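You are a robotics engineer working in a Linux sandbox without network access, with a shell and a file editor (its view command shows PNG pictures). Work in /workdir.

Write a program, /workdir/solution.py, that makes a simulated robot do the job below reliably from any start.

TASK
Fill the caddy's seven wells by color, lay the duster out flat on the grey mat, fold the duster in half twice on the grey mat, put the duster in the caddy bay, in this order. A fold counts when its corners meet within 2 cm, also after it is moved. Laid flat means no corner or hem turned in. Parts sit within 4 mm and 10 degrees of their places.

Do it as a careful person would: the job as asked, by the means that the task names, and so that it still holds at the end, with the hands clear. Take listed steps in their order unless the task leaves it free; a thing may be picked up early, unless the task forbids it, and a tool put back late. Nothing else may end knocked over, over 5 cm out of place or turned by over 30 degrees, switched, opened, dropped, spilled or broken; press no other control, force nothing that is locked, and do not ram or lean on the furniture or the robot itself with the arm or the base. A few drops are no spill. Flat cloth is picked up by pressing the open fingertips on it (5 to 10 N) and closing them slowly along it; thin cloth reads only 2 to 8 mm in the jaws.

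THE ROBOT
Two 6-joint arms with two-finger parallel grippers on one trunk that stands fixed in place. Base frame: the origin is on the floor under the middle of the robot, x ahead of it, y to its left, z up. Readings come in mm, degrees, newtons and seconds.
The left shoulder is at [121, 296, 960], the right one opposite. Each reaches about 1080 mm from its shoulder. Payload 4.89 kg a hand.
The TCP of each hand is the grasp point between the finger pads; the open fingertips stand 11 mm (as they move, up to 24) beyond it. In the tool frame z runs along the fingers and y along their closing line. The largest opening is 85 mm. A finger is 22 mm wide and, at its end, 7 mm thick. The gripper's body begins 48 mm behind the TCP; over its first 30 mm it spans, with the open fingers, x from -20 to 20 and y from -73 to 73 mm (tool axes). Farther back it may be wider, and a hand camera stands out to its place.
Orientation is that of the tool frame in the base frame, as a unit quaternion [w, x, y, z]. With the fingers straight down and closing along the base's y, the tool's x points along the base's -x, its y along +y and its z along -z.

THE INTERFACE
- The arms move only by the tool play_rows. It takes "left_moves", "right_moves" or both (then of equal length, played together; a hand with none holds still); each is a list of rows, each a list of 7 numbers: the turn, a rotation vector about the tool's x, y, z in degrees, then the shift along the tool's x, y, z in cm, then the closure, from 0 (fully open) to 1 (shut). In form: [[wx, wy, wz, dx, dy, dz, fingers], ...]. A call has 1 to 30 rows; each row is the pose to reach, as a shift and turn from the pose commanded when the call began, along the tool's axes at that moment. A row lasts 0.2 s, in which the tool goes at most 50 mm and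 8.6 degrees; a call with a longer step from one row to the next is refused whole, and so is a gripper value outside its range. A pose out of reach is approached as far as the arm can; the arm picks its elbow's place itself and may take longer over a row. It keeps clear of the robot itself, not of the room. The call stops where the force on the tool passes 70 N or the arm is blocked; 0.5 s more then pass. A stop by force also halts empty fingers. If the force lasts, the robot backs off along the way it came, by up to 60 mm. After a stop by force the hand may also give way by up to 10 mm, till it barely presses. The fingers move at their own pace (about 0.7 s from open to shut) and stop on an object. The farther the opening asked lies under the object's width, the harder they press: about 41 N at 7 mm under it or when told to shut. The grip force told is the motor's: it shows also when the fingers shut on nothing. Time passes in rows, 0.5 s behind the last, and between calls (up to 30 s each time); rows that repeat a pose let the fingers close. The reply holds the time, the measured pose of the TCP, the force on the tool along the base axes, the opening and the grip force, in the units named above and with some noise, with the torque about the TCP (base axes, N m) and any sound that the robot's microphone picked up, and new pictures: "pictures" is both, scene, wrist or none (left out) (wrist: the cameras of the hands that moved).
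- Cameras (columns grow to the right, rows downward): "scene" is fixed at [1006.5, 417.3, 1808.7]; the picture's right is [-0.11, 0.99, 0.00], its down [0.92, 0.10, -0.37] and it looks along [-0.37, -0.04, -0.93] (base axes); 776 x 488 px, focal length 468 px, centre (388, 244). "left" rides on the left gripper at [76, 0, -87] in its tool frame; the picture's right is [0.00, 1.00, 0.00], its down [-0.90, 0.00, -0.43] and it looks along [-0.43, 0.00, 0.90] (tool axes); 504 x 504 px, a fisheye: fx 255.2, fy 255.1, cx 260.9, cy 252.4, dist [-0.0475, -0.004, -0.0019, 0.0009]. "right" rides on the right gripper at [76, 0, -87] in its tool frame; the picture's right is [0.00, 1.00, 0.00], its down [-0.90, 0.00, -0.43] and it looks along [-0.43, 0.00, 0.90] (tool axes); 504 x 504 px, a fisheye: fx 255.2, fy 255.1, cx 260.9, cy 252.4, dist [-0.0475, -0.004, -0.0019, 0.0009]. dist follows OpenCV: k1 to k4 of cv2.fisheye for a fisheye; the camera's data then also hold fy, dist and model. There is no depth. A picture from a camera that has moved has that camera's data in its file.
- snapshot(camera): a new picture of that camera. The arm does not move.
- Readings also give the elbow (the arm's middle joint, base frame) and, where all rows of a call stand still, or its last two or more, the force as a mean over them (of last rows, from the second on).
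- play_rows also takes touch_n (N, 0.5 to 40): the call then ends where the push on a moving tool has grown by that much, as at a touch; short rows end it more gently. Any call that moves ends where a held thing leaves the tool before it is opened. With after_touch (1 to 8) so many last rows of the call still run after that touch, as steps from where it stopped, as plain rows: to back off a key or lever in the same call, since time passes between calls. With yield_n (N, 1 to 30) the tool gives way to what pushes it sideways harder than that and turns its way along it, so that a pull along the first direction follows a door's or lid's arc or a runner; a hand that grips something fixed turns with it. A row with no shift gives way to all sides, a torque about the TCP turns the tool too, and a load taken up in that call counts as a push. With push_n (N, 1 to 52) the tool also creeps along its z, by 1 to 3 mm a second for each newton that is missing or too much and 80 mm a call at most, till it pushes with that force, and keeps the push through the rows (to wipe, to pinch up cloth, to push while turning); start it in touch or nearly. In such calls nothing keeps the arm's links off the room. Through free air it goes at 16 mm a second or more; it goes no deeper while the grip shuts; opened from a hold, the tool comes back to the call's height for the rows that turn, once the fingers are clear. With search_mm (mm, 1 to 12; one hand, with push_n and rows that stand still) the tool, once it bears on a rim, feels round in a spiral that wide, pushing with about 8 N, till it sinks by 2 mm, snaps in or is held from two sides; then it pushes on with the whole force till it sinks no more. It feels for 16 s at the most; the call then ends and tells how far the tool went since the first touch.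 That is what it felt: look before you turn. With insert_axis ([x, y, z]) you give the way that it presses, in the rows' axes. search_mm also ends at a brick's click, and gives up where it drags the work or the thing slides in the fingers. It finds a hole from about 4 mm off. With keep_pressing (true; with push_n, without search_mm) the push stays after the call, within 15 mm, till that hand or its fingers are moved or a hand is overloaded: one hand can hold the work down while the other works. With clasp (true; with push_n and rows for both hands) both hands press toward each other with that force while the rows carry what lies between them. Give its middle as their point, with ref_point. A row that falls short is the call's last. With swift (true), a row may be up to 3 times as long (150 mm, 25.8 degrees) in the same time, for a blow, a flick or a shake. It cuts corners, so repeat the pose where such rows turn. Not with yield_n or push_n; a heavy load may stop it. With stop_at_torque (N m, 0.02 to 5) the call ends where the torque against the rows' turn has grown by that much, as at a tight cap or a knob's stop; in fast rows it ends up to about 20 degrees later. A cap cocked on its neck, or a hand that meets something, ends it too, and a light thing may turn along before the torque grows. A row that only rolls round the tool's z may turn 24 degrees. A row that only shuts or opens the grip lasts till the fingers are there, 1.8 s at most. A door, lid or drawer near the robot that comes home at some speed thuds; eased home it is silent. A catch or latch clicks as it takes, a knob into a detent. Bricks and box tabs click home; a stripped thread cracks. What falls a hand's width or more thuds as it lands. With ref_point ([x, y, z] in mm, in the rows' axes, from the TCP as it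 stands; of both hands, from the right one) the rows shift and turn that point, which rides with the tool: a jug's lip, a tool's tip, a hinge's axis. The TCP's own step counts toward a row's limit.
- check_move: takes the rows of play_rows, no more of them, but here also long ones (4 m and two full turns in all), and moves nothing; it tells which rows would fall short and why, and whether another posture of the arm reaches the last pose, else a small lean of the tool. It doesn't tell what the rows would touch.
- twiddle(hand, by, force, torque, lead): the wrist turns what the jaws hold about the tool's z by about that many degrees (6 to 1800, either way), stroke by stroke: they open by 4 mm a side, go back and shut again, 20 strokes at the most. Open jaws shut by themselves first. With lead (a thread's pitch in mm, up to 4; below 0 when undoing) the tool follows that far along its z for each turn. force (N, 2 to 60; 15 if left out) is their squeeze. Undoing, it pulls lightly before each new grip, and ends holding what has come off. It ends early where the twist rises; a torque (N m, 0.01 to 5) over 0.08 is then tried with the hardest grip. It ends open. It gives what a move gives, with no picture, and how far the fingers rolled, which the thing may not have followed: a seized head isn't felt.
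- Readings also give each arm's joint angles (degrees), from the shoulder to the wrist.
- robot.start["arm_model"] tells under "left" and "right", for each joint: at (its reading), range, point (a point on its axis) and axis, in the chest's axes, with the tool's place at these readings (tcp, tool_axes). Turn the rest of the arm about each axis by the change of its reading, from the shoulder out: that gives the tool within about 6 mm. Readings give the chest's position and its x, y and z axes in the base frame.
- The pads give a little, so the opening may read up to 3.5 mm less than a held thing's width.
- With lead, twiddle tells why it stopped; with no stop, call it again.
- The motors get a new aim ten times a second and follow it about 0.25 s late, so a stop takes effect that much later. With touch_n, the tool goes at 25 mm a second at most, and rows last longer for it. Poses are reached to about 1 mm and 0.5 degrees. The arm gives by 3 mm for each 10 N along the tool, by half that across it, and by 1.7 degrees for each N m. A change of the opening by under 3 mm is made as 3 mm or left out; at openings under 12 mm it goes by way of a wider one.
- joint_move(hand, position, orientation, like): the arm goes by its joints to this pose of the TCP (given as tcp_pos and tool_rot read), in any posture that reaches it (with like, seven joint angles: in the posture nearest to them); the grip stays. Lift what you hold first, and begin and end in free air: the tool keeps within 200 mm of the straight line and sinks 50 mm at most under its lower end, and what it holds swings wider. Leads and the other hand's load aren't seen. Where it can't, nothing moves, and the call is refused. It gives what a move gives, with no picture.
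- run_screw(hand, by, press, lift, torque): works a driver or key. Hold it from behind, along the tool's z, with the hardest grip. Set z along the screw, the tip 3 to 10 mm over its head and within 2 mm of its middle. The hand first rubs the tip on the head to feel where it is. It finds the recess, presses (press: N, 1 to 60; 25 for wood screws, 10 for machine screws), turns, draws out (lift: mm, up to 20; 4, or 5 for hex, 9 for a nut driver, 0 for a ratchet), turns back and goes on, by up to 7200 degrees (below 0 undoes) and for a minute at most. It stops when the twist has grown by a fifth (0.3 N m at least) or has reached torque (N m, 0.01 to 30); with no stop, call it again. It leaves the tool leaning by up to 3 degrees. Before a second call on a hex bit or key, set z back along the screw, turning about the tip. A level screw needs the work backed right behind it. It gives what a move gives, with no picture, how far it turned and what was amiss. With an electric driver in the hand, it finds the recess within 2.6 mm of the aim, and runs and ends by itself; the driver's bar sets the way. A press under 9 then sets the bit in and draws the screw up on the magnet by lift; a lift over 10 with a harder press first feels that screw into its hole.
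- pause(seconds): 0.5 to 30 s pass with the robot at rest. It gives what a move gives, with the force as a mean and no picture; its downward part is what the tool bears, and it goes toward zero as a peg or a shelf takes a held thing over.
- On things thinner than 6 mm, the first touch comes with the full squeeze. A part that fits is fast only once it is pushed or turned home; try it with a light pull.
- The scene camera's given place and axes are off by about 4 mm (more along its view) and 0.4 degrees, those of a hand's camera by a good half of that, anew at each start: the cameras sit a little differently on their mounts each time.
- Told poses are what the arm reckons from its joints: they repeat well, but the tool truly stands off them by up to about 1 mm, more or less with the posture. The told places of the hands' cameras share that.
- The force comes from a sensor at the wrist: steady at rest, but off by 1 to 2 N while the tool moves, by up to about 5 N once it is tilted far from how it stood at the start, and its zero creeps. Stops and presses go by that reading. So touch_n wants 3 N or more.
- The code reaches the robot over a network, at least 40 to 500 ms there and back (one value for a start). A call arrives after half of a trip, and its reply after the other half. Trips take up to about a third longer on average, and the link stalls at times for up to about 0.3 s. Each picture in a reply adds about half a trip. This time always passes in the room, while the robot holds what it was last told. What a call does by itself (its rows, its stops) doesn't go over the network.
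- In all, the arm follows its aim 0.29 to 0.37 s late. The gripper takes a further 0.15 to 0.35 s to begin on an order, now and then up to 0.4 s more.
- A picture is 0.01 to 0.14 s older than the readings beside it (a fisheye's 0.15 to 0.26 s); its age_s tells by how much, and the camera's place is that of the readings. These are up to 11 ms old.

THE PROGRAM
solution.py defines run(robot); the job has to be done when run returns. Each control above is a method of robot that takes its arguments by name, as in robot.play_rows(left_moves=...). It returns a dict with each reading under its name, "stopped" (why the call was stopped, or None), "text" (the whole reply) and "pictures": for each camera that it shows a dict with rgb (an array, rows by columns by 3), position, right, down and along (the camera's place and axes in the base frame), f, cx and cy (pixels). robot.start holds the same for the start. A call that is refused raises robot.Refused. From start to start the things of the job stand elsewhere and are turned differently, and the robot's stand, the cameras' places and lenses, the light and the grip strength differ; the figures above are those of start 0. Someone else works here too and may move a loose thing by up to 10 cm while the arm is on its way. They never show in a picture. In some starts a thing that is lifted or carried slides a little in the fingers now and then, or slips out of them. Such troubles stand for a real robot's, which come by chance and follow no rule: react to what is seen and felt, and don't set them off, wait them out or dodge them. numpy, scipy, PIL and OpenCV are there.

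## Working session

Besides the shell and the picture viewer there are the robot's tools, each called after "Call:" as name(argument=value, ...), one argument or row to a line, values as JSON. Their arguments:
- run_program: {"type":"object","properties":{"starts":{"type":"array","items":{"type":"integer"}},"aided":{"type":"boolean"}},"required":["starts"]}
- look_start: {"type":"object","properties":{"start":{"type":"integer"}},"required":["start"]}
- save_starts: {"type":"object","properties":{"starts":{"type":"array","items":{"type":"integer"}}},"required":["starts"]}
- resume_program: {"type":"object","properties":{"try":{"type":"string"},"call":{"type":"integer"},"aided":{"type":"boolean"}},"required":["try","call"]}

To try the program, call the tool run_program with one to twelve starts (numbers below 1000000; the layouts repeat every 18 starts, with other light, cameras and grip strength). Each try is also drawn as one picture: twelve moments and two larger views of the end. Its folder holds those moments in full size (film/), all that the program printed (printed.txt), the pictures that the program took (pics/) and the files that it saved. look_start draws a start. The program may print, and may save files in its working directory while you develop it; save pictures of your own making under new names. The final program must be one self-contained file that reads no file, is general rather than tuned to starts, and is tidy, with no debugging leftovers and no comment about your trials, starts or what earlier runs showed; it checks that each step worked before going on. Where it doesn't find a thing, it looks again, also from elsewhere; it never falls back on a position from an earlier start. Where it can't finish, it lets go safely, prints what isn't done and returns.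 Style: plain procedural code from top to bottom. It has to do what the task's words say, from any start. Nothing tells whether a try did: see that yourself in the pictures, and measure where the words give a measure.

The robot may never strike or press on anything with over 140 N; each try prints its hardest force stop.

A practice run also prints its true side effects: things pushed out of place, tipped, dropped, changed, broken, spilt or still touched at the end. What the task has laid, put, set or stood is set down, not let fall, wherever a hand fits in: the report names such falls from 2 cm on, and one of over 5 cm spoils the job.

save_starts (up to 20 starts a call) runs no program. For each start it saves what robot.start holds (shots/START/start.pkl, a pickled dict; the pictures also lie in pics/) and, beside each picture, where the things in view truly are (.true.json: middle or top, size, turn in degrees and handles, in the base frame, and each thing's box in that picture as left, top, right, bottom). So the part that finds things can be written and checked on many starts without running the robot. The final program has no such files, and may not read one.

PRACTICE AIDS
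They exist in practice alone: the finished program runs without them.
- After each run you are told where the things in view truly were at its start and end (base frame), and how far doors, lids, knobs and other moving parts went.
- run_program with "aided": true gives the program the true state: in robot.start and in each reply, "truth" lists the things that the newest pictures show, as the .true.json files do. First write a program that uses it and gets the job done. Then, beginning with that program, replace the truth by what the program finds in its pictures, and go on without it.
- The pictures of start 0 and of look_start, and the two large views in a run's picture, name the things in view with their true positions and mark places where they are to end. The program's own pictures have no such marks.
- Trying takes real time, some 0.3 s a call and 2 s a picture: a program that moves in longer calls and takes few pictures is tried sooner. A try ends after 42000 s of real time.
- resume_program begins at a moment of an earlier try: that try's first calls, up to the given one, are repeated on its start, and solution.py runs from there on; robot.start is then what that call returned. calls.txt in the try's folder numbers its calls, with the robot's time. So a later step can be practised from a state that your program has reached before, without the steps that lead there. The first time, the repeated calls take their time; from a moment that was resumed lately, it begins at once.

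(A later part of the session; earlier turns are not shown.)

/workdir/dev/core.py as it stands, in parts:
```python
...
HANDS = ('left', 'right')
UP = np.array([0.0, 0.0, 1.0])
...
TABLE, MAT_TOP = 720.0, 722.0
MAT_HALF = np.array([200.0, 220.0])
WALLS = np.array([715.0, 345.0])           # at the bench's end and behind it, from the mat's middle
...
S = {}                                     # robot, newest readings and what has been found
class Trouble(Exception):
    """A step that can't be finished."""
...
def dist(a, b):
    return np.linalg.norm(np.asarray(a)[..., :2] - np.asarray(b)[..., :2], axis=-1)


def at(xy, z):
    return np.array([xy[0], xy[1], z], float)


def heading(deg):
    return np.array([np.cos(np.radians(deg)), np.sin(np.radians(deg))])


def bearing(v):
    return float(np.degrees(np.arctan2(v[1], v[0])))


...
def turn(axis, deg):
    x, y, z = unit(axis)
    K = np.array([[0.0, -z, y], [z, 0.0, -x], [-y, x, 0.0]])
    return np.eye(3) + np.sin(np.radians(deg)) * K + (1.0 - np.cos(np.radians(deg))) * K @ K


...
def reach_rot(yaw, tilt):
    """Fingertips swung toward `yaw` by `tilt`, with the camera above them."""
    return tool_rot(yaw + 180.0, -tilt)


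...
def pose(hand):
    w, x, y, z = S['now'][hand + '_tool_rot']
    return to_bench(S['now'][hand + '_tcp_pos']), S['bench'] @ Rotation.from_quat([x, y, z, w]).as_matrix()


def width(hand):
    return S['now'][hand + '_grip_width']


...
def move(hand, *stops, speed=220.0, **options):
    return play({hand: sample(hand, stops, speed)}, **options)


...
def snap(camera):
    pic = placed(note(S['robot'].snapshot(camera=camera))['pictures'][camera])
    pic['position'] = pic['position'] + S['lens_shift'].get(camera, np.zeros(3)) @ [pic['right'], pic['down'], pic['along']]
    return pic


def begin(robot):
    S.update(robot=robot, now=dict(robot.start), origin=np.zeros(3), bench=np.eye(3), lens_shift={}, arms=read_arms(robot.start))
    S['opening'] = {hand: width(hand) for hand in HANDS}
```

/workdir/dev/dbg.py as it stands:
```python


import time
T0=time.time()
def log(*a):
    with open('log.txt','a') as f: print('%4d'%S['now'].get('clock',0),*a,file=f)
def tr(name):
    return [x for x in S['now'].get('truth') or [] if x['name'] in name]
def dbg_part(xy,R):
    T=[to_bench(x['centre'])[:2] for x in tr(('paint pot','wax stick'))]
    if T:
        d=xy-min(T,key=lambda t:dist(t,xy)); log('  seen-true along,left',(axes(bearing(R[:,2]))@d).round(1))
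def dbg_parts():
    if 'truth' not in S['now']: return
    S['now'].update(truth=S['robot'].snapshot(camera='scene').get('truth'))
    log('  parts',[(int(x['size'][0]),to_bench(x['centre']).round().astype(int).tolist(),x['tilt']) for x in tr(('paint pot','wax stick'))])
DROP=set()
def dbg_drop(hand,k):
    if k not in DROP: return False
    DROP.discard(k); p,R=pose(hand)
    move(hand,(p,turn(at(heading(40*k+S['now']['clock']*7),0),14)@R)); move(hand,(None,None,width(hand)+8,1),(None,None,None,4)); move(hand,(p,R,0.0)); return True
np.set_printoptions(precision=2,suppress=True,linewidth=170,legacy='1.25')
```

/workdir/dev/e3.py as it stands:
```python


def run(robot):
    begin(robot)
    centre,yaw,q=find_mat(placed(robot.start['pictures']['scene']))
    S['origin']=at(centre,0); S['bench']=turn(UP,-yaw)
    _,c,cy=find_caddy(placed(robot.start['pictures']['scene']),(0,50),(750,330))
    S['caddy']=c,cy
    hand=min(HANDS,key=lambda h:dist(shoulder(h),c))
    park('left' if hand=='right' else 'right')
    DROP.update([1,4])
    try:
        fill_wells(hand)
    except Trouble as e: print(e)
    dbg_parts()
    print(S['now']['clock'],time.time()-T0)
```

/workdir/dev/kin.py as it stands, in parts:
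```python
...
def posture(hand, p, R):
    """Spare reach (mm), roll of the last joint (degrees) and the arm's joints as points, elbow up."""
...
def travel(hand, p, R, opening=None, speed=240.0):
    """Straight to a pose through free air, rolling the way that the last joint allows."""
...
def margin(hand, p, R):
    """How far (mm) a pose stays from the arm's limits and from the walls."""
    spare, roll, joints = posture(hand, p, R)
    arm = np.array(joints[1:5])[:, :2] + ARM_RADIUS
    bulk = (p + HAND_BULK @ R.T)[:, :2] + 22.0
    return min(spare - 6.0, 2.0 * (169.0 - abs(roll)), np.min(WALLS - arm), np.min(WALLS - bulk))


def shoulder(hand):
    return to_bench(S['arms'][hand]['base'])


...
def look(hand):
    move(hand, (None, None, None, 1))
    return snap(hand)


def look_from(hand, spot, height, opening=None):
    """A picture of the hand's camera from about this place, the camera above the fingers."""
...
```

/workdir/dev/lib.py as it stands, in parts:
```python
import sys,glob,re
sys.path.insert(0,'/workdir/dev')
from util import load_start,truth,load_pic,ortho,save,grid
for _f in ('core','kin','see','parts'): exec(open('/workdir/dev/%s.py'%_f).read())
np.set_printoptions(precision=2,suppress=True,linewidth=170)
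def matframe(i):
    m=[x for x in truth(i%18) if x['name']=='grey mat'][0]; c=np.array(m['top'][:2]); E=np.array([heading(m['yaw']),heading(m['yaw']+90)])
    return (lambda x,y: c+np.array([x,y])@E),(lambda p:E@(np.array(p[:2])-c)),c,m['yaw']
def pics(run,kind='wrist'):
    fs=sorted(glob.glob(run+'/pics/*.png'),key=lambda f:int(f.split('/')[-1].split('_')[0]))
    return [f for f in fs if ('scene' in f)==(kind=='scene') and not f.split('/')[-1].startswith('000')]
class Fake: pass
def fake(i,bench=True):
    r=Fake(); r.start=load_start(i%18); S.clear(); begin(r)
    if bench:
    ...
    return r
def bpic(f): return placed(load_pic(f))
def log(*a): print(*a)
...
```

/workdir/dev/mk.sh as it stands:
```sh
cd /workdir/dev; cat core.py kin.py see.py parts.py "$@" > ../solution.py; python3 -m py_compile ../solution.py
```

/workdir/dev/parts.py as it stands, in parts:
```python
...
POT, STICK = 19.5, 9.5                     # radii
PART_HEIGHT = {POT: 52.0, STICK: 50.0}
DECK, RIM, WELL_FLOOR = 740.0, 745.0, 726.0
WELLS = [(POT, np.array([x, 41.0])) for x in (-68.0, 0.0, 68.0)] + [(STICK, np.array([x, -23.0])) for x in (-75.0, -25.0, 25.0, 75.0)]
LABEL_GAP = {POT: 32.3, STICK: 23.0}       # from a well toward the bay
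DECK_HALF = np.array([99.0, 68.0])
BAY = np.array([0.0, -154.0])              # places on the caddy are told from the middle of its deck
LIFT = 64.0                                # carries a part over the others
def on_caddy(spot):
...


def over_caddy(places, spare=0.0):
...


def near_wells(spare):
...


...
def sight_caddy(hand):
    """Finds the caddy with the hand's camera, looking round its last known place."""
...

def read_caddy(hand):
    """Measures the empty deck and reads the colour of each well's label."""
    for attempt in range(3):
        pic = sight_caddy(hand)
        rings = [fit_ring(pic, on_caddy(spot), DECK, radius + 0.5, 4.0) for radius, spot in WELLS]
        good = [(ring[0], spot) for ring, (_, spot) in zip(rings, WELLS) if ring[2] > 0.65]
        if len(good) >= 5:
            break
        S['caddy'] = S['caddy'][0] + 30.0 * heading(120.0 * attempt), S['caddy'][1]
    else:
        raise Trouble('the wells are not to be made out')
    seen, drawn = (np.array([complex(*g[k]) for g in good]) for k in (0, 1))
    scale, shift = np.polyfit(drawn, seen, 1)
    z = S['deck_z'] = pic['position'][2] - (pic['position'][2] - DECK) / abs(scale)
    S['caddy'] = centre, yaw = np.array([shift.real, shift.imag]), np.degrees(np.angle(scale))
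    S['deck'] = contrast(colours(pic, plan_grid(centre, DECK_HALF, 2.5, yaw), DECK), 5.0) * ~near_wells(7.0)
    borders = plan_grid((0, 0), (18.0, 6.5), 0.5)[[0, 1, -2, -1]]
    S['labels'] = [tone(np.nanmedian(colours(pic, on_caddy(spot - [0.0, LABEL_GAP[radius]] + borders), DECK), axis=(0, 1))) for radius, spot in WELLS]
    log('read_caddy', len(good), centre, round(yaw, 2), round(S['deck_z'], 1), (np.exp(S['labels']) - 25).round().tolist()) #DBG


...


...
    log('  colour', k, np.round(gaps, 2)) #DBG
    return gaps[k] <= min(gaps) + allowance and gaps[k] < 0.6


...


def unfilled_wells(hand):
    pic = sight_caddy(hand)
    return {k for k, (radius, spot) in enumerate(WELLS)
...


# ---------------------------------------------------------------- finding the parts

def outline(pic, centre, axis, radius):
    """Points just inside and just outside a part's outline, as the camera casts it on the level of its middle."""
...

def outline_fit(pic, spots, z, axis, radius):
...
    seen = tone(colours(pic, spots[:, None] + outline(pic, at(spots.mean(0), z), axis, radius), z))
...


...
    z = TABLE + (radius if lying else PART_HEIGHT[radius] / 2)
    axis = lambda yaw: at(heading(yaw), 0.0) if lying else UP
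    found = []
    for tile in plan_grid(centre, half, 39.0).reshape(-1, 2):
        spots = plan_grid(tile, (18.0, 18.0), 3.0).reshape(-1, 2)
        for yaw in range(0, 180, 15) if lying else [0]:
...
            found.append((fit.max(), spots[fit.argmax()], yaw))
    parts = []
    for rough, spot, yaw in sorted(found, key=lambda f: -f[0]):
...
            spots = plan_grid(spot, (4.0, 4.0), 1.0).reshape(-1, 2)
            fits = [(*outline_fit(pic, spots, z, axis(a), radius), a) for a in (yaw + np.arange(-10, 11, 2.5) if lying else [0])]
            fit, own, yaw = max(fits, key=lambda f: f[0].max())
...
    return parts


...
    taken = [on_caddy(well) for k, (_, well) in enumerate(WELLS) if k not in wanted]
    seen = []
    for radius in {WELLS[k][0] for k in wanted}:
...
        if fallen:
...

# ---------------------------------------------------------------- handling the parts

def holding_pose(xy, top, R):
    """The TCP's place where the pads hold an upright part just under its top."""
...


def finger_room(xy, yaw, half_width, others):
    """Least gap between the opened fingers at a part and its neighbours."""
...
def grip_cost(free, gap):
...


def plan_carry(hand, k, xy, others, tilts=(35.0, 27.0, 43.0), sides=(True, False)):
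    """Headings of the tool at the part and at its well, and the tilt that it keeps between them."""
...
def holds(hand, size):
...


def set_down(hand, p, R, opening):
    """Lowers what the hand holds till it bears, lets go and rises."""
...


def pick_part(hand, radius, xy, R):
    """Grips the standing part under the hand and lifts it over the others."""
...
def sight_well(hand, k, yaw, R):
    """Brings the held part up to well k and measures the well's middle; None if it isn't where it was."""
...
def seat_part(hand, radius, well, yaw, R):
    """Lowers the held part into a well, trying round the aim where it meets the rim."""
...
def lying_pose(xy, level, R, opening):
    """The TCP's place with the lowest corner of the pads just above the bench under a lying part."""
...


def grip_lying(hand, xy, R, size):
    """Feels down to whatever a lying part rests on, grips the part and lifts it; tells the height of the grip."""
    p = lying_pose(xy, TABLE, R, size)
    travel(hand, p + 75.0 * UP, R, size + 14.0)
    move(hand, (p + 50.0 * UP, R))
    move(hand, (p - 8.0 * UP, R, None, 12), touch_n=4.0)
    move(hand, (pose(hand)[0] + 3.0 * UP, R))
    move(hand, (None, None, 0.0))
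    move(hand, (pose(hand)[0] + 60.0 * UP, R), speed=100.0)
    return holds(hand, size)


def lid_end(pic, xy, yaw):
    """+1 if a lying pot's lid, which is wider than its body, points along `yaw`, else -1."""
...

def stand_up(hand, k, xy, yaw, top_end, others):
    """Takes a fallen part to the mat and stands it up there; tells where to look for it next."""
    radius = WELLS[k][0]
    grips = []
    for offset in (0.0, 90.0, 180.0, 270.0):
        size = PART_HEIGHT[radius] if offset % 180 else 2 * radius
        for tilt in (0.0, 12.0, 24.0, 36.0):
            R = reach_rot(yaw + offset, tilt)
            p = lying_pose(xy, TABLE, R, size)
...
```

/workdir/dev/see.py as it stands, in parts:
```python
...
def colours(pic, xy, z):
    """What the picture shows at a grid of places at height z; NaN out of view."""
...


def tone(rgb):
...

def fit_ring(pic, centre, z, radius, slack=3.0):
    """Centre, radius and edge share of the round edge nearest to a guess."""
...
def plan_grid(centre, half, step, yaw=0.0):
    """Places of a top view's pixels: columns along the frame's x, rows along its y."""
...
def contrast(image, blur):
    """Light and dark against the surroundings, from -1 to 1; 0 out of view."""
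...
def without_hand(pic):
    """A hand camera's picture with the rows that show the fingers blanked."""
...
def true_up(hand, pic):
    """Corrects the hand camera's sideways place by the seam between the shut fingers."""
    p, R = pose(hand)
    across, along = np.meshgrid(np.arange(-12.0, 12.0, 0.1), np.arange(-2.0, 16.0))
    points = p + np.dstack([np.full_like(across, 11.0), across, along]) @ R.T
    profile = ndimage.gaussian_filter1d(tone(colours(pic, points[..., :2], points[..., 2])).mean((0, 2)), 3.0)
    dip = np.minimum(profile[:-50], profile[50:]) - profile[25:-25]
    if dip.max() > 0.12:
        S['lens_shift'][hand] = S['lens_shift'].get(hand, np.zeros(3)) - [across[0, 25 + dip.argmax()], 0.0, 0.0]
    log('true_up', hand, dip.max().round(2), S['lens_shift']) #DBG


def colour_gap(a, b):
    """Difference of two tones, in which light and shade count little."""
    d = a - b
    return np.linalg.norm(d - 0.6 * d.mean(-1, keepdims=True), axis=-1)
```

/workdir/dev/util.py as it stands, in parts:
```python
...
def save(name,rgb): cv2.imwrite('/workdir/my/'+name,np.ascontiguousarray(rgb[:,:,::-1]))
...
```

```bash
cd /workdir/dev; python3 - <<'EOF'
s=open('parts.py').read()
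a=s.index('def outline_fit'); b=s.index('# ---------------------------------------------------------------- handling the parts')
new='''def outline_fit(pic, spots, z, axis, radius):
    """How well a part's outline follows edges of the picture at each of some close places, and the tones inside it."""
    seen = tone(colours(pic, spots[:, None] + outline(pic, at(spots.mean(0), z), axis, radius), z))
    inner, outer = seen[:, :32], seen[:, 32:64]
    along = sum(np.minimum(colour_gap(side, np.roll(side, 1, 1)), colour_gap(side, np.roll(side, -1, 1))) for side in (inner, outer))
    edges = np.nan_to_num(np.maximum(colour_gap(inner, outer) - along, 0.0))
    return np.tanh(edges / 0.12).mean(1), np.nan_to_num(np.concatenate([inner, seen[:, 64:]], 1))


def find_parts(pic, centre, half, radius, lying, before=None):
    """Likely parts of one size in a stretch of the bench: fit, place, tones and the bearing of a lying one.
    What looks the same in an earlier picture counts for less."""
    z = TABLE + (radius if lying else PART_HEIGHT[radius] / 2)
    axis = lambda yaw: at(heading(yaw), 0.0) if lying else UP
    found = []
    for tile in plan_grid(centre, half, 39.0).reshape(-1, 2):
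        spots = plan_grid(tile, (18.0, 18.0), 3.0).reshape(-1, 2)
        for yaw in range(0, 180, 15) if lying else [0]:
            fit = outline_fit(pic, spots, z, axis(yaw), radius)[0]
            found.append((fit.max(), spots[fit.argmax()], yaw))
    parts = []
    for rough, spot, yaw in sorted(found, key=lambda f: -f[0]):
        if rough > 0.4 and (spot < WALLS - radius + 8.0).all() and all(dist(spot, part[1]) > 1.5 * radius for part in parts):
            spots = plan_grid(spot, (4.0, 4.0), 1.0).reshape(-1, 2)
            fits = [(*outline_fit(pic, spots, z, axis(a), radius), a) for a in (yaw + np.arange(-10, 11, 2.5) if lying else [0])]
            fit, own, yaw = max(fits, key=lambda f: f[0].max())
            best = np.argmax(fit >= fit.max() - 0.02) if False else fit.argmax()
            stale = before is not None and np.median(abs(outline_fit(before, spots, z, axis(yaw), radius)[1] - own)[best].max(1)) < 0.1
            parts.append((float(fit[best]) - 0.4 * stale, spots[best], own[best], yaw))
    return parts


def place_parts(pic, spot, wanted, fallen, before, duds):
    """The likeliest place of each wanted part in a picture of the bench, and whether it has fallen over."""
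    taken = [on_caddy(well) for k, (_, well) in enumerate(WELLS) if k not in wanted]
    seen = []
    for radius in {WELLS[k][0] for k in wanted}:
        seen += [(radius, False, *part) for part in find_parts(pic, spot, (280.0, 240.0), radius, False) if not over_caddy(part[1])]
        if fallen:
            seen += [(radius, True, fit - 0.05 - 0.2 * over_caddy(xy), xy, own, yaw)
                     for fit, xy, own, yaw in find_parts(pic, spot, (240.0, 200.0), radius, True, before) if all(dist(xy, t) > 22.0 for t in taken)]
    cost = np.array([[label_gap(own, k) - fit if radius == WELLS[k][0] and all(j != k or dist(xy, dud) > 20.0 for j, dud in duds) else 9.0
                      for radius, _, fit, xy, own, _ in seen] + [-0.25] * len(wanted) for k in wanted])
    log('survey', len(seen), [(wanted[i], '|_'[seen[j][1]], seen[j][3].round().astype(int).tolist(), round(cost[i, j], 2), round(min([c for c, s in zip(cost[i], seen) if dist(s[3], seen[j][3]) > 30] + [0]), 2)) for i, j in zip(*linear_sum_assignment(cost)) if j < len(seen)]) #DBG
    return {wanted[i]: (seen[j][3], seen[j][1]) for i, j in zip(*linear_sum_assignment(cost)) if j < len(seen)}


def see_part(pic, k, xy):
    """Part k from close above: its place and, if it lies on its side, its bearing. None if it isn't there."""
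    radius = WELLS[k][0]
    top = TABLE + PART_HEIGHT[radius]
    spots = plan_grid(xy, (14.0, 14.0), 1.0).reshape(-1, 2)
    middle, size, clear = fit_ring(pic, spots[outline_fit(pic, spots, (TABLE + top) / 2, UP, radius)[0].argmax()], top, radius - 0.4, 2.5)
    log(' close', middle, round(size, 1), round(clear, 2)) #DBG
    if clear > 0.7 and abs(size - radius + 0.4) < 1.3 and matches(top_tones(pic, middle, top, radius), k, 0.05):
        return middle, None
    for fit, middle, own, yaw in sorted(find_parts(pic, xy, (0.0, 0.0), radius, True), key=lambda part: -part[0]):
        log(' lying', round(fit, 2), middle, yaw) #DBG
        if fit > 0.6 + 0.2 * over_caddy(middle) and matches(own, k, 0.1):
            return middle, yaw
    return None


'''
s=s[:a]+new+s[b:]
a=s.index('def matches'); b=s.index('# ---------------------------------------------------------------- finding the parts')
s=s[:a]+'''def label_gap(tones, k):
    return np.percentile(colour_gap(tones, S['labels'][k]), 35)


def matches(tones, k, allowance):
    """Whether some tones are those of well k's label rather than of another well of its size."""
    gaps = [label_gap(tones, j) if well[0] == WELLS[k][0] else np.inf for j, well in enumerate(WELLS)]
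    log('  colour', k, np.round(gaps, 2)) #DBG
    return gaps[k] <= min(gaps) + allowance and gaps[k] < 0.6


def top_tones(pic, xy, z, radius):
    return np.nan_to_num(tone(colours(pic, plan_grid(xy, (radius / 2, radius / 2), 1.0), z)))


def unfilled_wells(hand):
    pic = sight_caddy(hand)
    return {k for k, (radius, spot) in enumerate(WELLS)
            if not matches(top_tones(pic, on_caddy(spot), WELL_FLOOR + PART_HEIGHT[radius], radius), k, 0.15)}


'''+s[b:]
s=s.replace("best = np.argmax(fit >= fit.max() - 0.02) if False else fit.argmax()","best = fit.argmax()")
open('parts.py','w').write(s)
EOF
cat > t_det.py <<'EOF'
exec(open('lib.py').read())
import pickle,time
for i in map(int,sys.argv[1:]):
    D=pickle.load(open('/workdir/runs/025_start%d/data.pkl'%i,'rb'))
    fake(i); S['labels']=D['labels']; S['caddy']=D['caddy']
    L=[]; log=lambda *a:L.append(a)
    for n in (0,2):
        pic,P=D['surveys'][n]; L.clear()
        pl=place_parts(without_hand(pic),D['between'],list(range(7)),n>0,without_hand(D['surveys'][0][0]),[])
        print(i,n,' '.join('%s%s e%d %.2f/%.2f'%('WGBmcwe'[k],t,dist(xy,P[k]['c']),c,c2) for k,t,xy,c,c2 in L[0][2]))
    row=[]
    for k,(pic,xy,x) in enumerate(D['close']):
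        L.clear(); r=see_part(pic,k,xy)
        row.append('%s%s:%s c%.2f l%s'%('WGBmcwe'[k],'_' if x['tilt']>45 else '|','None' if r is None else ('|' if r[1] is None else '_')+'%.1f'%dist(r[0],x['c']),L[0][3],[l[1] for l in L if l[0]==' lying']))
    print('   ',' '.join(row))
EOF
(python3 t_det.py 1 2 > /tmp/o1 & python3 t_det.py 5 6 > /tmp/o2; wait); cat /tmp/o1 /tmp/o2
```

```text
1 0 W| e1 -0.89/-0.42 G| e1 -0.64/-0.50 B| e1 -0.75/-0.24 m| e1 -0.88/-0.46 c| e1 -0.82/-0.63 w| e0 -0.88/-0.69 e| e2 -0.83/-0.23
1 2 W| e1 -0.87/-0.46 G| e1 -0.75/-0.52 B| e1 -0.76/-0.33 m_ e1 -0.82/-0.45 c_ e1 -0.85/-0.54 w_ e0 -0.77/-0.61 e_ e3 -0.76/-0.25
    W|:None c0.18 l[] G|:|3.1 c0.92 l[] B|:|2.5 c1.00 l[] m_:_3.0 c0.49 l[1.0] c_:_2.2 c0.54 l[1.0] w_:_2.0 c0.47 l[0.99] e_:_2.5 c0.57 l[0.98]
2 0 W| e5 -0.78/-0.38 G| e3 -0.84/-0.44 B| e6 -0.77/-0.42 m| e0 -0.95/-0.42 c| e2 -0.70/-0.67 w| e3 -0.74/-0.66 e| e1 -0.52/-0.71
2 2 W| e5 -0.79/-0.38 G| e3 -0.65/-0.44 B_ e4 -0.83/-0.27 m_ e2 -0.73/-0.53 c_ e2 -0.79/-0.55 w_ e230 -0.47/-0.62 e_ e1 -0.53/-0.50
    W|:None c0.99 l[] G|:|4.2 c0.88 l[] B_:_4.8 c0.38 l[0.98] m_:_3.2 c0.51 l[0.99] c_:_4.6 c0.49 l[1.0] w_:_2.6 c0.49 l[0.99] e_:_6.7 c0.65 l[0.94]
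5 0 W| e1 -0.91/-0.35 G| e1 -0.60/-0.56 B| e1 -0.78/-0.19 m| e1 -0.82/-0.43 c| e0 -0.91/-0.70 w| e2 -0.93/-0.73 e| e1 -0.78/-0.47
5 2 W| e1 -0.88/-0.64 G| e0 -0.57/-0.47 B_ e1 -0.64/-0.18 m_ e3 -0.76/-0.28 c_ e1 -0.85/-0.62 w_ e3 -0.85/-0.69 e_ e1 -0.75/-0.41
    W|:|2.3 c0.99 l[] G|:|3.0 c0.79 l[] B_:_3.6 c0.32 l[0.97] m_:_2.1 c0.50 l[1.0] c_:_2.9 c0.49 l[1.0] w_:_2.4 c0.54 l[1.0] e_:_2.2 c0.53 l[1.0]
6 0 W| e1 -0.73/-0.44 G| e1 -0.47/-0.48 B| e1 -0.65/-0.25 m| e1 -0.89/-0.54 c| e1 -0.90/-0.73 w| e1 -0.91/-0.75 e| e1 -0.75/-0.54
6 2 W_ e1 -0.79/-0.46 G| e2 -0.52/-0.45 B_ e1 -0.71/-0.29 m_ e1 -0.83/-0.47 c_ e0 -0.74/-0.72 w| e5 -0.78/-0.63 e_ e253 -0.48/-0.40
    W_:_0.1 c0.28 l[0.89] G|:|0.6 c0.89 l[] B_:_1.2 c0.39 l[0.97] m_:_0.5 c0.43 l[1.0] c_:_1.5 c0.43 l[1.0] w_:_0.3 c0.54 l[1.0] e_:_4.4 c0.60 l[0.9]
```

```bash
cd /workdir/dev; python3 - <<'EOF'
s=open('see.py').read()
s=s.replace('''def colour_gap(a, b):
    """Difference of two tones, in which light and shade count little."""
    d = a - b
    return np.linalg.norm(d - 0.6 * d.mean(-1, keepdims=True), axis=-1)''','''def colour_gap(a, b, shade=0.4):
    """Difference of two tones, in which light and shade count by this share only."""
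    d = a - b
    return np.linalg.norm(d - (1.0 - shade) * d.mean(-1, keepdims=True), axis=-1)''')
open('see.py','w').write(s)
s=open('parts.py').read()
s=s.replace("return np.percentile(colour_gap(tones, S['labels'][k]), 35)","return 1.5 * np.percentile(colour_gap(tones, S['labels'][k], 0.17), 35)")
open('parts.py','w').write(s)
EOF
(python3 t_det.py 1 2 > /tmp/o1 & python3 t_det.py 5 6 > /tmp/o2; wait); cat /tmp/o1 /tmp/o2;  python3 - <<'EOF'
exec(open('lib.py').read())
import pickle
ims=[]
for i in (1,2):
    D=pickle.load(open('/workdir/runs/025_start%d/data.pkl'%i,'rb')); ims.append(D['close'][0][0]['rgb']); print((np.exp(D['labels'])-25).round().tolist())
save('a.png',np.hstack(ims))
EOF
```

```text
1 0 W| e1 -0.90/-0.42 G| e1 -0.69/-0.42 B| e1 -0.83/-0.04 m| e1 -0.89/-0.59 c| e1 -0.84/-0.46 w| e0 -0.87/-0.59 e| e2 -0.83/-0.30
1 2 W| e1 -0.89/-0.46 G| e1 -0.79/-0.40 B| e1 -0.84/-0.13 m_ e1 -0.83/-0.42 c_ e1 -0.80/-0.38 w_ e0 -0.78/-0.55 e_ e3 -0.73/-0.29
    W|:None c0.18 l[] G|:|3.1 c0.92 l[] B|:|2.5 c1.00 l[] m_:_3.0 c0.49 l[1.0] c_:_2.2 c0.54 l[1.0] w_:_2.0 c0.47 l[0.99] e_:_2.5 c0.57 l[0.98]
2 0 W| e5 -0.81/-0.40 G| e3 -0.84/-0.39 B| e6 -0.77/-0.22 m| e0 -0.96/-0.59 c| e2 -0.67/-0.72 w| e3 -0.77/-0.67 e| e1 -0.53/-0.60
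2 2 W| e5 -0.80/-0.38 G| e3 -0.68/-0.34 B_ e4 -0.82/-0.08 m_ e2 -0.71/-0.40 c_ e2 -0.73/-0.53 w_ e1 -0.57/-0.59 e_ e1 -0.50/-0.47
    W|:None c0.99 l[] G|:|4.2 c0.88 l[] B_:_4.8 c0.38 l[0.98] m_:_3.2 c0.51 l[0.99] c_:_4.6 c0.49 l[1.0] w_:_2.6 c0.49 l[0.99] e_:_6.7 c0.65 l[0.94]
5 0 W| e1 -0.92/-0.34 G| e1 -0.62/-0.44 B| e1 -0.85/-0.02 m| e1 -0.87/-0.58 c| e0 -0.92/-0.56 w| e2 -0.94/-0.68 e| e1 -0.71/-0.42
5 2 W| e1 -0.88/-0.66 G| e0 -0.61/-0.40 B_ e1 -0.69/-0.00 m_ e3 -0.79/-0.46 c_ e1 -0.83/-0.49 w_ e3 -0.85/-0.56 e_ e1 -0.67/-0.32
    W|:|2.3 c0.99 l[] G|:|3.0 c0.79 l[] B_:_3.6 c0.32 l[0.97] m_:_2.1 c0.50 l[1.0] c_:_2.9 c0.49 l[1.0] w_:_2.4 c0.54 l[1.0] e_:_2.2 c0.53 l[1.0]
6 0 W| e1 -0.78/-0.36 G| e1 -0.55/-0.37 B| e1 -0.62/-0.15 m| e1 -0.90/-0.61 c| e1 -0.88/-0.60 w| e1 -0.90/-0.67 e| e1 -0.72/-0.59
6 2 W_ e1 -0.80/-0.47 G| e2 -0.59/-0.39 B_ e1 -0.69/-0.18 m_ e1 -0.82/-0.56 c_ e0 -0.74/-0.60 w| e5 -0.75/-0.52 e_ e253 -0.47/-0.29
    W_:_0.1 c0.28 l[0.89] G|:|0.6 c0.89 l[] B_:_1.2 c0.39 l[0.97] m_:_0.5 c0.43 l[1.0] c_:_1.5 c0.43 l[1.0] w_:_0.3 c0.54 l[1.0] e_:_4.4 c0.60 l[0.9]
[[178.0, 202.0, 206.0], [58.0, 112.0, 90.0], [33.0, 70.0, 120.0], [178.0, 174.0, 89.0], [96.0, 37.0, 28.0], [68.0, 51.0, 27.0], [3.0, 6.0, 7.0]]
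[[180.0, 201.0, 205.0], [60.0, 113.0, 91.0], [36.0, 71.0, 117.0], [173.0, 171.0, 101.0], [121.0, 85.0, 75.0], [92.0, 86.0, 65.0], [64.0, 71.0, 59.0]]
```

View /workdir/my/a.png

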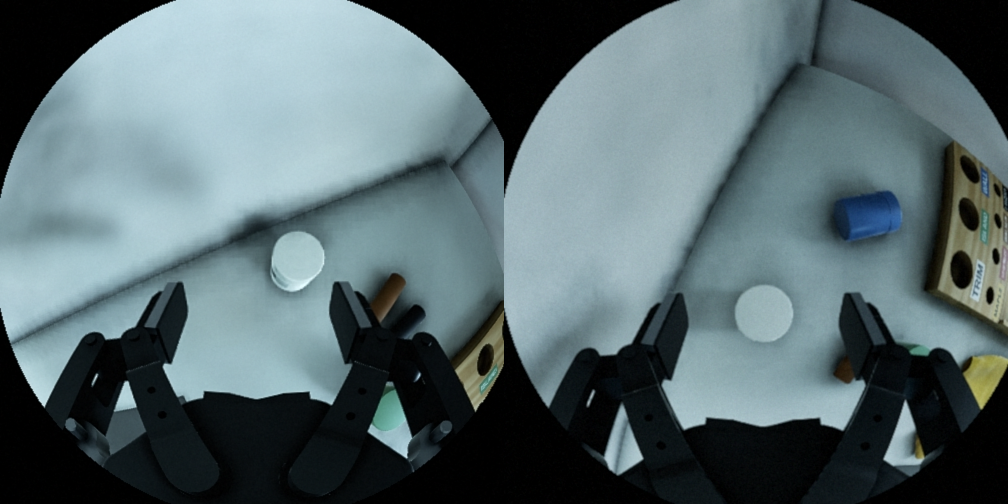

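```bash
cd /workdir/dev; cut -c1-200 ../runs/025_start2/log.txt | head -3;  cut -c1-200 ../runs/025_start1/log.txt | sed -n '4,40p' | grep -v plan | head -5; python3 - <<'EOF'
exec(open('lib.py').read())
import pickle
ims=[]
for i in (1,2):
    D=pickle.load(open('/workdir/runs/025_start%d/data.pkl'%i,'rb')); fake(i); S['labels']=D['labels']; S['caddy']=D['caddy']
    pic,xy,x=D['close'][0]; print(x['c'],xy,pic['position']); see_part(pic,0,xy)
    ims.append(np.nan_to_num(colours(pic,plan_grid(x['c'],(35,35),0.25),772.))[::-1].astype(np.uint8))
    p=bpic(pics('/workdir/runs/025_start%d'%i)[1])
    ims.append(np.nan_to_num(colours(p,plan_grid(D['caddy'][0],(105,70),0.5,D['caddy'][1]),740.))[::-1].astype(np.uint8))
save('a.png',np.hstack(ims))
EOF
```

```text
   9 true_up left 0.76 {'left': array([1.5, 0. , 0. ])}
  11 sight_caddy 0.81 [517.5  45. ] 0.0
  11 read_caddy 7 [518.12  44.9 ] 0.01 754.7 [[180.0, 201.0, 205.0], [60.0, 113.0, 91.0], [36.0, 71.0, 117.0], [173.0, 171.0, 101.0], [121.0, 85.0, 75.0], [92.0, 86.0, 65.0], [64.0, 71.0, 59.0]]
 141 [(19.5, [291.0, 264.0, 746.0], 0), (19.5, [354.0, 142.0, 746.0], 0), (19.5, [337.0, 60.0, 746.0], 0), (9.5, [303.0, 120.0, 730.0], 90), (9.5, [232.0, 128.0, 730.0], 90), (9.5, [408.0, 227.0, 730.
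 141 {'name': 'paint pot', 'centre': [1060.0, -271.0, 746.0], 'size': [39.0, 39.0, 52.0], 'yaw': 142.0, 'tilt': 0, 'foot_top_z': [720.0, 772.0]}
[291.22 264.33 746.  ] [293.1  266.88] [290.42 256.   949.9 ]
 close [302.08 280.95] 18.7 0.18
[339.25 258.63 746.  ] [341.08 260.53] [348.06 261.21 951.4 ]
 close [335.39 257.1 ] 20.5 0.99
```

View /workdir/my/a.png

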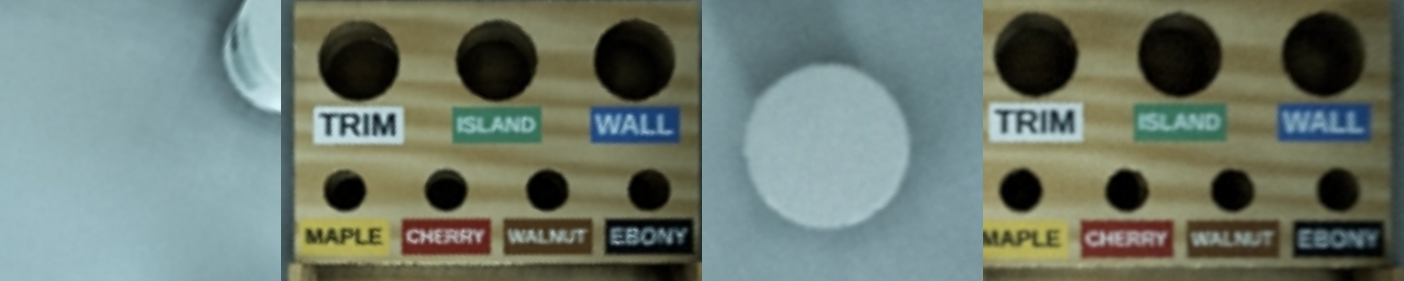

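```bash
cd /workdir/dev; python3 - <<'EOF'
s=open('parts.py').read()
a=s.index('def read_caddy'); b=s.index('def label_gap')
s=s[:a]+'''def read_caddy(hand):
    """Measures the empty deck, corrects the camera's place along its view by the deck's size, and reads the labels' colours."""
    for attempt in range(6):
        pic = sight_caddy(hand)
        rings = [fit_ring(pic, on_caddy(spot), DECK, radius + 0.5, 5.0) for radius, spot in WELLS]
        good = [(ring[0], spot) for ring, (_, spot) in zip(rings, WELLS) if ring[2] > 0.65]
        if len(good) < 4:
            S['caddy'] = S['caddy'][0] + 30.0 * heading(120.0 * attempt), S['caddy'][1]
            continue
        seen, drawn = (np.array([complex(*g[k]) for g in good]) for k in (0, 1))
        scale, shift = np.polyfit(drawn, seen, 1)
        S['caddy'] = centre, yaw = np.array([shift.real, shift.imag]), np.degrees(np.angle(scale))
        too_high = (pic['position'][2] - DECK) * (1.0 - 1.0 / abs(scale))
        S['lens_shift'][hand][2] -= too_high / pic['along'][2]
        log('read_caddy', len(good), centre, round(yaw, 2), round(too_high, 1)) #DBG
        if abs(too_high) < 1.0:
            break
    else:
        raise Trouble('the wells are not to be made out')
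    S['deck'] = contrast(colours(pic, plan_grid(centre, DECK_HALF, 2.5, yaw), DECK), 5.0) * ~near_wells(7.0)
    borders = plan_grid((0, 0), (18.0, 6.5), 0.5)[[0, 1, -2, -1]]
    S['labels'] = [tone(np.nanmedian(colours(pic, on_caddy(spot - [0.0, LABEL_GAP[radius]] + borders), DECK), axis=(0, 1))) for radius, spot in WELLS]
    log('labels', (np.exp(S['labels']) - 25).round().astype(int).tolist()) #DBG


'''+s[b:]
s=s.replace("S['deck_z']","DECK")
a=s.index('def stand_up'); 
s=s[:a]+'''def plan_lying_grip(hand, radius, xy, yaw, others):
    """Turn from the part's bearing, tilt and width of a grip that fits beside the neighbours: across the part or by its ends."""
    if not over_caddy(xy):
        rim = plan_grid(on_caddy(BAY * 0.6), (100.0, 160.0), 10.0, S['caddy'][1])
        others = others + [(spot, 2.0) for spot in np.concatenate([rim[0], rim[-1], rim[:, 0], rim[:, -1]]) if dist(spot, xy) < 90.0]
    grips = []
    for square in (0.0, 90.0, 180.0, 270.0):
        size = PART_HEIGHT[radius] if square % 180 else 2 * radius
        for askew in (0.0, 12.0, -12.0, 22.0, -22.0):
            gap = finger_room(xy, yaw + square + askew, size / 2 + abs(askew) / 4, others)
            for tilt in np.arange(-24.0, 43.0, 6.0):
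                R = reach_rot(yaw + square + askew, tilt)
                p = lying_pose(xy, TABLE, R, size)
                free = min(margin(hand, p, R), margin(hand, p + 75.0 * UP, R))
                grips.append((grip_cost(free, gap) + abs(tilt) / 4 + abs(askew) / 2 + size / 8, square, askew, tilt, size))
    log(' lying grip', np.round(min(grips), 1)) #DBG
    return min(grips)[1:]


def stand_up(hand, k, xy, yaw, top_end, others):
    """Takes a fallen part to the mat and stands it up there; tells its place, or None if the fingers lost it."""
    radius = WELLS[k][0]
    square, askew, tilt, size = plan_lying_grip(hand, radius, xy, yaw, others)
    if not grip_lying(hand, xy, reach_rot(yaw + square + askew, tilt), size, 14.0 + abs(askew) / 2):
        return None
    spot = np.clip(shoulder(hand)[:2], -MAT_HALF + 130.0, MAT_HALF - 130.0)
    across = bearing(spot - shoulder(hand)[:2]) - 100.0
    roll = posture(hand, *pose(hand))[1]
    turns = [(a, reach_rot(a + square, tilt)) for a in (across, across + 180.0)]
    laid, R = min(turns, key=lambda t: abs(posture(hand, at(spot, 800.0), t[1])[1] - roll) + 999 * (margin(hand, at(spot, 800.0), t[1]) < 0))
    p = lying_pose(spot, MAT_TOP, R, size)
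    travel(hand, at(p, max(pose(hand)[0][2], p[2] + 60.0)), R, speed=160.0)
    if not holds(hand, size):
        return None
    set_down(hand, p, R, size + 14.0)

    pic = look_from(hand, spot, 900.0, 85.0)
    seen = see_part(pic, k, spot)
    if seen is None or seen[1] is None:
        return None
    xy, yaw = seen
    top_end = lid_end(pic, xy, yaw) if radius == POT else top_end * np.sign(heading(yaw) @ heading(laid))
    down = yaw + 90.0 + 90.0 * top_end
    R = reach_rot(down, 45.0)
    if not grip_lying(hand, xy - 4.0 * heading(down), R, 2 * radius, 14.0):
        return None
    middle = R.T @ (at(xy, MAT_TOP + radius + 60.0) - pose(hand)[0])
    R = reach_rot(down, -45.0)
    move(hand, (at(xy, MAT_TOP + PART_HEIGHT[radius] / 2 + 45.0) - R @ middle, R, None, 14))
    if not holds(hand, 2 * radius):
        return None
    set_down(hand, at(xy, MAT_TOP + PART_HEIGHT[radius] / 2) - R @ middle, R, 2 * radius + 20.0)
    return xy


def carry_to_well(hand, k, xy, R, well_yaw, tilt):
    """Takes a standing part to its well and seats it; where that fails, the hand ends empty."""
    radius = WELLS[k][0]
    if not pick_part(hand, radius, xy, R):
        return False
    if dbg_drop(hand, k): return False #DBG
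    for _ in range(3):
        well = sight_well(hand, k, well_yaw, reach_rot(well_yaw, tilt))
        if well is not None or not holds(hand, 2 * radius):
            break
        sight_caddy(hand)
        well_yaw = plan_carry(hand, k, xy, [], [tilt], [posture(hand, *pose(hand))[1] > 0])[1]
    if well is not None and seat_part(hand, radius, well, well_yaw, reach_rot(well_yaw, tilt)):
        return True
    if holds(hand, 2 * radius):
        travel(hand, holding_pose(xy, TABLE + PART_HEIGHT[radius], R) + LIFT * UP, R, speed=160.0)
        set_down(hand, holding_pose(xy, TABLE + PART_HEIGHT[radius], R), R, 2 * radius + 16.0)
    return False


def fill_wells(hand):
    true_up(hand, look_from(hand, S['caddy'][0], 1000.0, 0.0))
    read_caddy(hand)
    wanted, places, duds, fell_from, before = set(range(len(WELLS))), {}, [], {}, None
    between = (S['caddy'][0] + [MAT_HALF[0] - 60.0, MAT_HALF[1] + 60.0]) / 2
    views = [between + shift for shift in [(0, 0), (0, 0), (0, -200), (-220, -200), (120, 40), (-200, 0), (160, -220), (0, 60)] * 2]
    view = 0
    for _ in range(70):
        if not places:
            wanted = wanted or unfilled_wells(hand)
            if not wanted or view == len(views):
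                break
            pic = without_hand(look_from(hand, views[view], 1090.0, 0.0))
            places = place_parts(pic, views[view], sorted(wanted), before, duds)
            before, view = before or pic, view + 1
            continue
        k = min(places, key=lambda j: dist(places[j][0], shoulder(hand)) + 999 * places[j][1] * (1 - 2 * over_caddy(places[j][0])))
        radius, xy = WELLS[k][0], places.pop(k)[0]
        others = [(spot, 25.0 if fallen else WELLS[j][0]) for j, (spot, fallen) in places.items()]
        pick_yaw, well_yaw, tilt = plan_carry(hand, k, xy, others)
        R = reach_rot(pick_yaw, tilt)
        travel(hand, holding_pose(xy, TABLE + PART_HEIGHT[radius], R) + LIFT * UP, R, 2 * radius + 36.0)
        seen = see_part(look(hand), k, xy)
        if seen is None:
            duds.append((k, xy))
            continue
        xy, lying = seen
        if lying is None:
            dbg_part(xy, R) #DBG
            fell_from[k] = xy
            if carry_to_well(hand, k, xy, R, well_yaw, tilt):
                wanted.remove(k)
                view = 1
                continue
        else:
            stood = stand_up(hand, k, xy, lying, np.sign(heading(lying) @ (xy - fell_from.get(k, xy)) + 1e-6), others)
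            if stood is not None:
                places[k] = stood, False
                dbg_parts() #DBG
                continue
        duds = [(k, xy)] if lying is not None else []
        places, view = {}, 1
        log('LOST', k, pose(hand)[0], width(hand)); dbg_parts() #DBG
    if wanted:
        raise Trouble('%d of the wells are not filled' % len(wanted))
'''
s=s.replace('''def grip_lying(hand, xy, R, size):
    """Feels down to whatever a lying part rests on, grips the part and lifts it; tells the height of the grip."""
    p = lying_pose(xy, TABLE, R, size)
    travel(hand, p + 75.0 * UP, R, size + 14.0)''','''def grip_lying(hand, xy, R, size, spare):
    """Feels down to whatever a lying part rests on, grips the part and lifts it."""
    p = lying_pose(xy, TABLE, R, size)
    travel(hand, p + 75.0 * UP, R, size + spare)''')
s=s.replace("def place_parts(pic, spot, wanted, fallen, before, duds):","def place_parts(pic, spot, wanted, before, duds):").replace("        if fallen:\n            seen +=","        if before:\n            seen +=")
open('parts.py','w').write(s)
s=open('see.py').read()
s=s.replace("S['lens_shift'][hand] = S['lens_shift'].get(hand, np.zeros(3)) - [across[0, 25 + dip.argmax()], 0.0, 0.0]","S['lens_shift'][hand][0] -= across[0, 25 + dip.argmax()]")
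open('see.py','w').write(s)
s=open('core.py').read()
s=s.replace("S['lens_shift'].get(camera, np.zeros(3))","S['lens_shift'][camera]").replace("lens_shift={}, ","")
s=s.replace("    S['opening'] = {hand: width(hand) for hand in HANDS}","    S['opening'] = {hand: width(hand) for hand in HANDS}\n    S['lens_shift'] = {camera: np.zeros(3) for camera in (*HANDS, 'scene')}")
open('core.py','w').write(s)
s=open('dbg.py').read()
s=s.replace("move(hand,(p,turn(at(heading(40*k+S['now']['clock']*7),0),14)@R))","move(hand,(p,turn(at(heading(bearing(R[:,2])+30+S['now']['clock']*37%120),0),-34 if k<3 else -20)@R))")
open('dbg.py','w').write(s)
EOF
sed -i "s/DROP.update(\[1,4\])/DROP.update([int(centre[0]*100)%3,3+int(centre[1]*100)%4])/" e3.py; sh mk.sh dbg.py e3.py
```

```text
(no output)
```

Call:
run_program(
  starts=[2,3,7,11],
  aided=true,
)

```text
start 2: the program ran to its end; ended at 231 s after 143 calls; force stops 0; side effects: none; picture: runs/026_start2/film.png
truly, at the start (base frame, mm): paint pot middle [976.0, 505.0, 746.0], turned -54.0 degrees; paint pot middle [882.0, 413.0, 746.0], turned -129.0 degrees; paint pot middle [1037.0, 422.0, 746.0], turned 6.0 degrees; wax stick middle [801.0, 396.0, 745.0], turned -110.0 degrees; wax stick middle [822.0, 462.0, 745.0], turned 156.0 degrees; wax stick middle [890.0, 506.0, 745.0], turned -163.0 degrees; wax stick middle [864.0, 334.0, 745.0], turned 61.0 degrees; duster middle [702.0, 249.0, 734.0], its own corners [[645.0, 282.0, 721.0], [618.0, 176.0, 721.0], [809.0, 311.0, 722.0], [704.0, 382.0, 722.0]], 36% lying open; grey mat top [582.0, 547.0, 722.0], turned -45.0 degrees; caddy bay top [862.0, 108.0, 726.0], turned -45.0 degrees
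truly, at the end (base frame, mm): paint pot middle [951.0, 294.0, 752.0], turned -66.0 degrees; paint pot middle [999.0, 246.0, 752.0], turned -141.0 degrees; paint pot middle [1046.0, 198.0, 752.0], turned 10.0 degrees; wax stick middle [901.0, 253.0, 751.0], turned -123.0 degrees; wax stick middle [936.0, 218.0, 751.0], turned 154.0 degrees; wax stick middle [972.0, 182.0, 751.0], turned 173.0 degrees; wax stick middle [1008.0, 147.0, 751.0], turned 50.0 degrees; duster middle [702.0, 249.0, 734.0], its own corners [[645.0, 282.0, 721.0], [618.0, 176.0, 721.0], [809.0, 311.0, 722.0], [704.0, 382.0, 722.0]], 36% lying open; grey mat top [582.0, 547.0, 722.0], turned -45.0 degrees; caddy bay top [862.0, 108.0, 726.0], turned -45.0 degrees; touch-up caddy middle [906.0, 152.0, 738.0], turned -45.0 degrees
230.4 256.2097351551056

start 3: the program ran to its end; ended at 334 s after 199 calls; force stops 0; side effects: none; picture: runs/026_start3/film.png
truly, at the start (base frame, mm): paint pot middle [931.0, -249.0, 746.0], turned -151.0 degrees; paint pot middle [926.0, -325.0, 746.0], turned 73.0 degrees; paint pot middle [1018.0, -252.0, 746.0], turned 13.0 degrees; wax stick middle [869.0, -263.0, 745.0], turned -116.0 degrees; wax stick middle [827.0, -264.0, 745.0], turned -18.0 degrees; wax stick middle [1026.0, -364.0, 745.0], turned 45.0 degrees; wax stick middle [830.0, -346.0, 745.0], turned -105.0 degrees; duster middle [654.0, -272.0, 735.0], its own corners [[638.0, -208.0, 721.0], [557.0, -256.0, 721.0], [773.0, -309.0, 721.0], [727.0, -180.0, 722.0]], 32% lying open; grey mat top [798.0, 25.0, 722.0], turned -90.0 degrees; caddy bay top [686.0, -483.0, 726.0], turned -90.0 degrees; touch-up caddy middle [748.0, -483.0, 738.0], turned -90.0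 degrees
truly, at the end (base frame, mm): paint pot middle [882.0, -414.0, 752.0], turned -173.0 degrees; paint pot middle [881.0, -481.0, 752.0], turned 61.0 degrees; paint pot middle [882.0, -549.0, 752.0], turned -12.0 degrees; wax stick middle [816.0, -407.0, 751.0], turned -128.0 degrees; wax stick middle [816.0, -457.0, 751.0], turned -31.0 degrees; wax stick middle [816.0, -507.0, 751.0], turned 32.0 degrees; wax stick middle [817.0, -556.0, 751.0], turned -173.0 degrees; duster middle [654.0, -272.0, 735.0], its own corners [[638.0, -208.0, 721.0], [557.0, -256.0, 721.0], [773.0, -309.0, 721.0], [727.0, -180.0, 722.0]], 32% lying open; grey mat top [798.0, 25.0, 722.0], turned -90.0 degrees; caddy bay top [686.0, -482.0, 726.0], turned -90.0 degrees; touch-up caddy middle [748.0, -482.0, 738.0], turned -90.0 degrees
333.6 368.2633218765259

start 7: the program ran to its end; ended at 463 s after 249 calls; force stops 0; side effects: none; picture: runs/026_start7/film.png
truly, at the start (base frame, mm): paint pot middle [1065.0, -389.0, 746.0], turned -119.0 degrees; paint pot middle [873.0, -339.0, 746.0], turned -111.0 degrees; paint pot middle [923.0, -250.0, 746.0], turned -110.0 degrees; wax stick middle [970.0, -359.0, 745.0], turned -23.0 degrees; wax stick middle [861.0, -268.0, 745.0], turned -41.0 degrees; wax stick middle [998.0, -273.0, 745.0], turned -60.0 degrees; wax stick middle [943.0, -404.0, 745.0], turned -59.0 degrees; duster middle [674.0, -317.0, 735.0], its own corners [[637.0, -254.0, 721.0], [563.0, -313.0, 721.0], [805.0, -355.0, 721.0], [771.0, -225.0, 726.0]], 34% lying open; grey mat top [798.0, -25.0, 722.0], turned -90.0 degrees; caddy bay top [686.0, -533.0, 726.0], turned -90.0 degrees; touch-up caddy middle [748.0,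 -533.0, 738.0], turned -90.0 degrees
truly, at the end (base frame, mm): paint pot middle [880.0, -466.0, 752.0], turned -142.0 degrees; paint pot middle [879.0, -532.0, 752.0], turned -122.0 degrees; paint pot middle [880.0, -602.0, 752.0], turned -134.0 degrees; wax stick middle [816.0, -459.0, 751.0], turned -34.0 degrees; wax stick middle [816.0, -508.0, 751.0], turned -59.0 degrees; wax stick middle [816.0, -559.0, 751.0], turned -173.0 degrees; wax stick middle [815.0, -608.0, 751.0], turned -71.0 degrees; duster middle [674.0, -317.0, 735.0], its own corners [[637.0, -254.0, 721.0], [563.0, -313.0, 721.0], [805.0, -355.0, 721.0], [771.0, -225.0, 726.0]], 34% lying open; grey mat top [798.0, -25.0, 722.0], turned -90.0 degrees; caddy bay top [686.0, -533.0, 726.0], turned -90.0 degrees; touch-up caddy middle [748.0, -533.0, 738.0], turned -90.0 degrees
462.6 486.4161696434021

start 11: the program ran to its end; ended at 232 s after 149 calls; force stops 0; side effects: none; picture: runs/026_start11/film.png
truly, at the start (base frame, mm): paint pot middle [878.0, 428.0, 746.0], turned -40.0 degrees; paint pot middle [924.0, 493.0, 746.0], turned 109.0 degrees; paint pot middle [976.0, 416.0, 746.0], turned 28.0 degrees; wax stick middle [830.0, 451.0, 745.0], turned 123.0 degrees; wax stick middle [1029.0, 340.0, 745.0], turned 178.0 degrees; wax stick middle [796.0, 419.0, 745.0], turned 172.0 degrees; wax stick middle [864.0, 327.0, 745.0], turned -44.0 degrees; duster middle [693.0, 249.0, 733.0], its own corners [[626.0, 272.0, 721.0], [609.0, 181.0, 721.0], [793.0, 318.0, 722.0], [709.0, 378.0, 722.0]], 37% lying open; grey mat top [582.0, 547.0, 722.0], turned -45.0 degrees; caddy bay top [862.0, 108.0, 726.0], turned -45.0 degrees
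truly, at the end (base frame, mm): paint pot middle [952.0, 294.0, 752.0], turned -45.0 degrees; paint pot middle [1000.0, 246.0, 752.0], turned 97.0 degrees; paint pot middle [1049.0, 198.0, 752.0], turned 23.0 degrees; wax stick middle [902.0, 253.0, 751.0], turned 111.0 degrees; wax stick middle [937.0, 218.0, 751.0], turned 172.0 degrees; wax stick middle [972.0, 183.0, 751.0], turned 161.0 degrees; wax stick middle [1008.0, 147.0, 751.0], turned -55.0 degrees; duster middle [693.0, 249.0, 733.0], its own corners [[626.0, 272.0, 721.0], [609.0, 181.0, 721.0], [793.0, 318.0, 722.0], [709.0, 378.0, 722.0]], 37% lying open; caddy bay top [862.0, 108.0, 726.0], turned -45.0 degrees; touch-up caddy middle [906.0, 152.0, 738.0], turned -45.0 degrees
231.2 264.6737358570099
```

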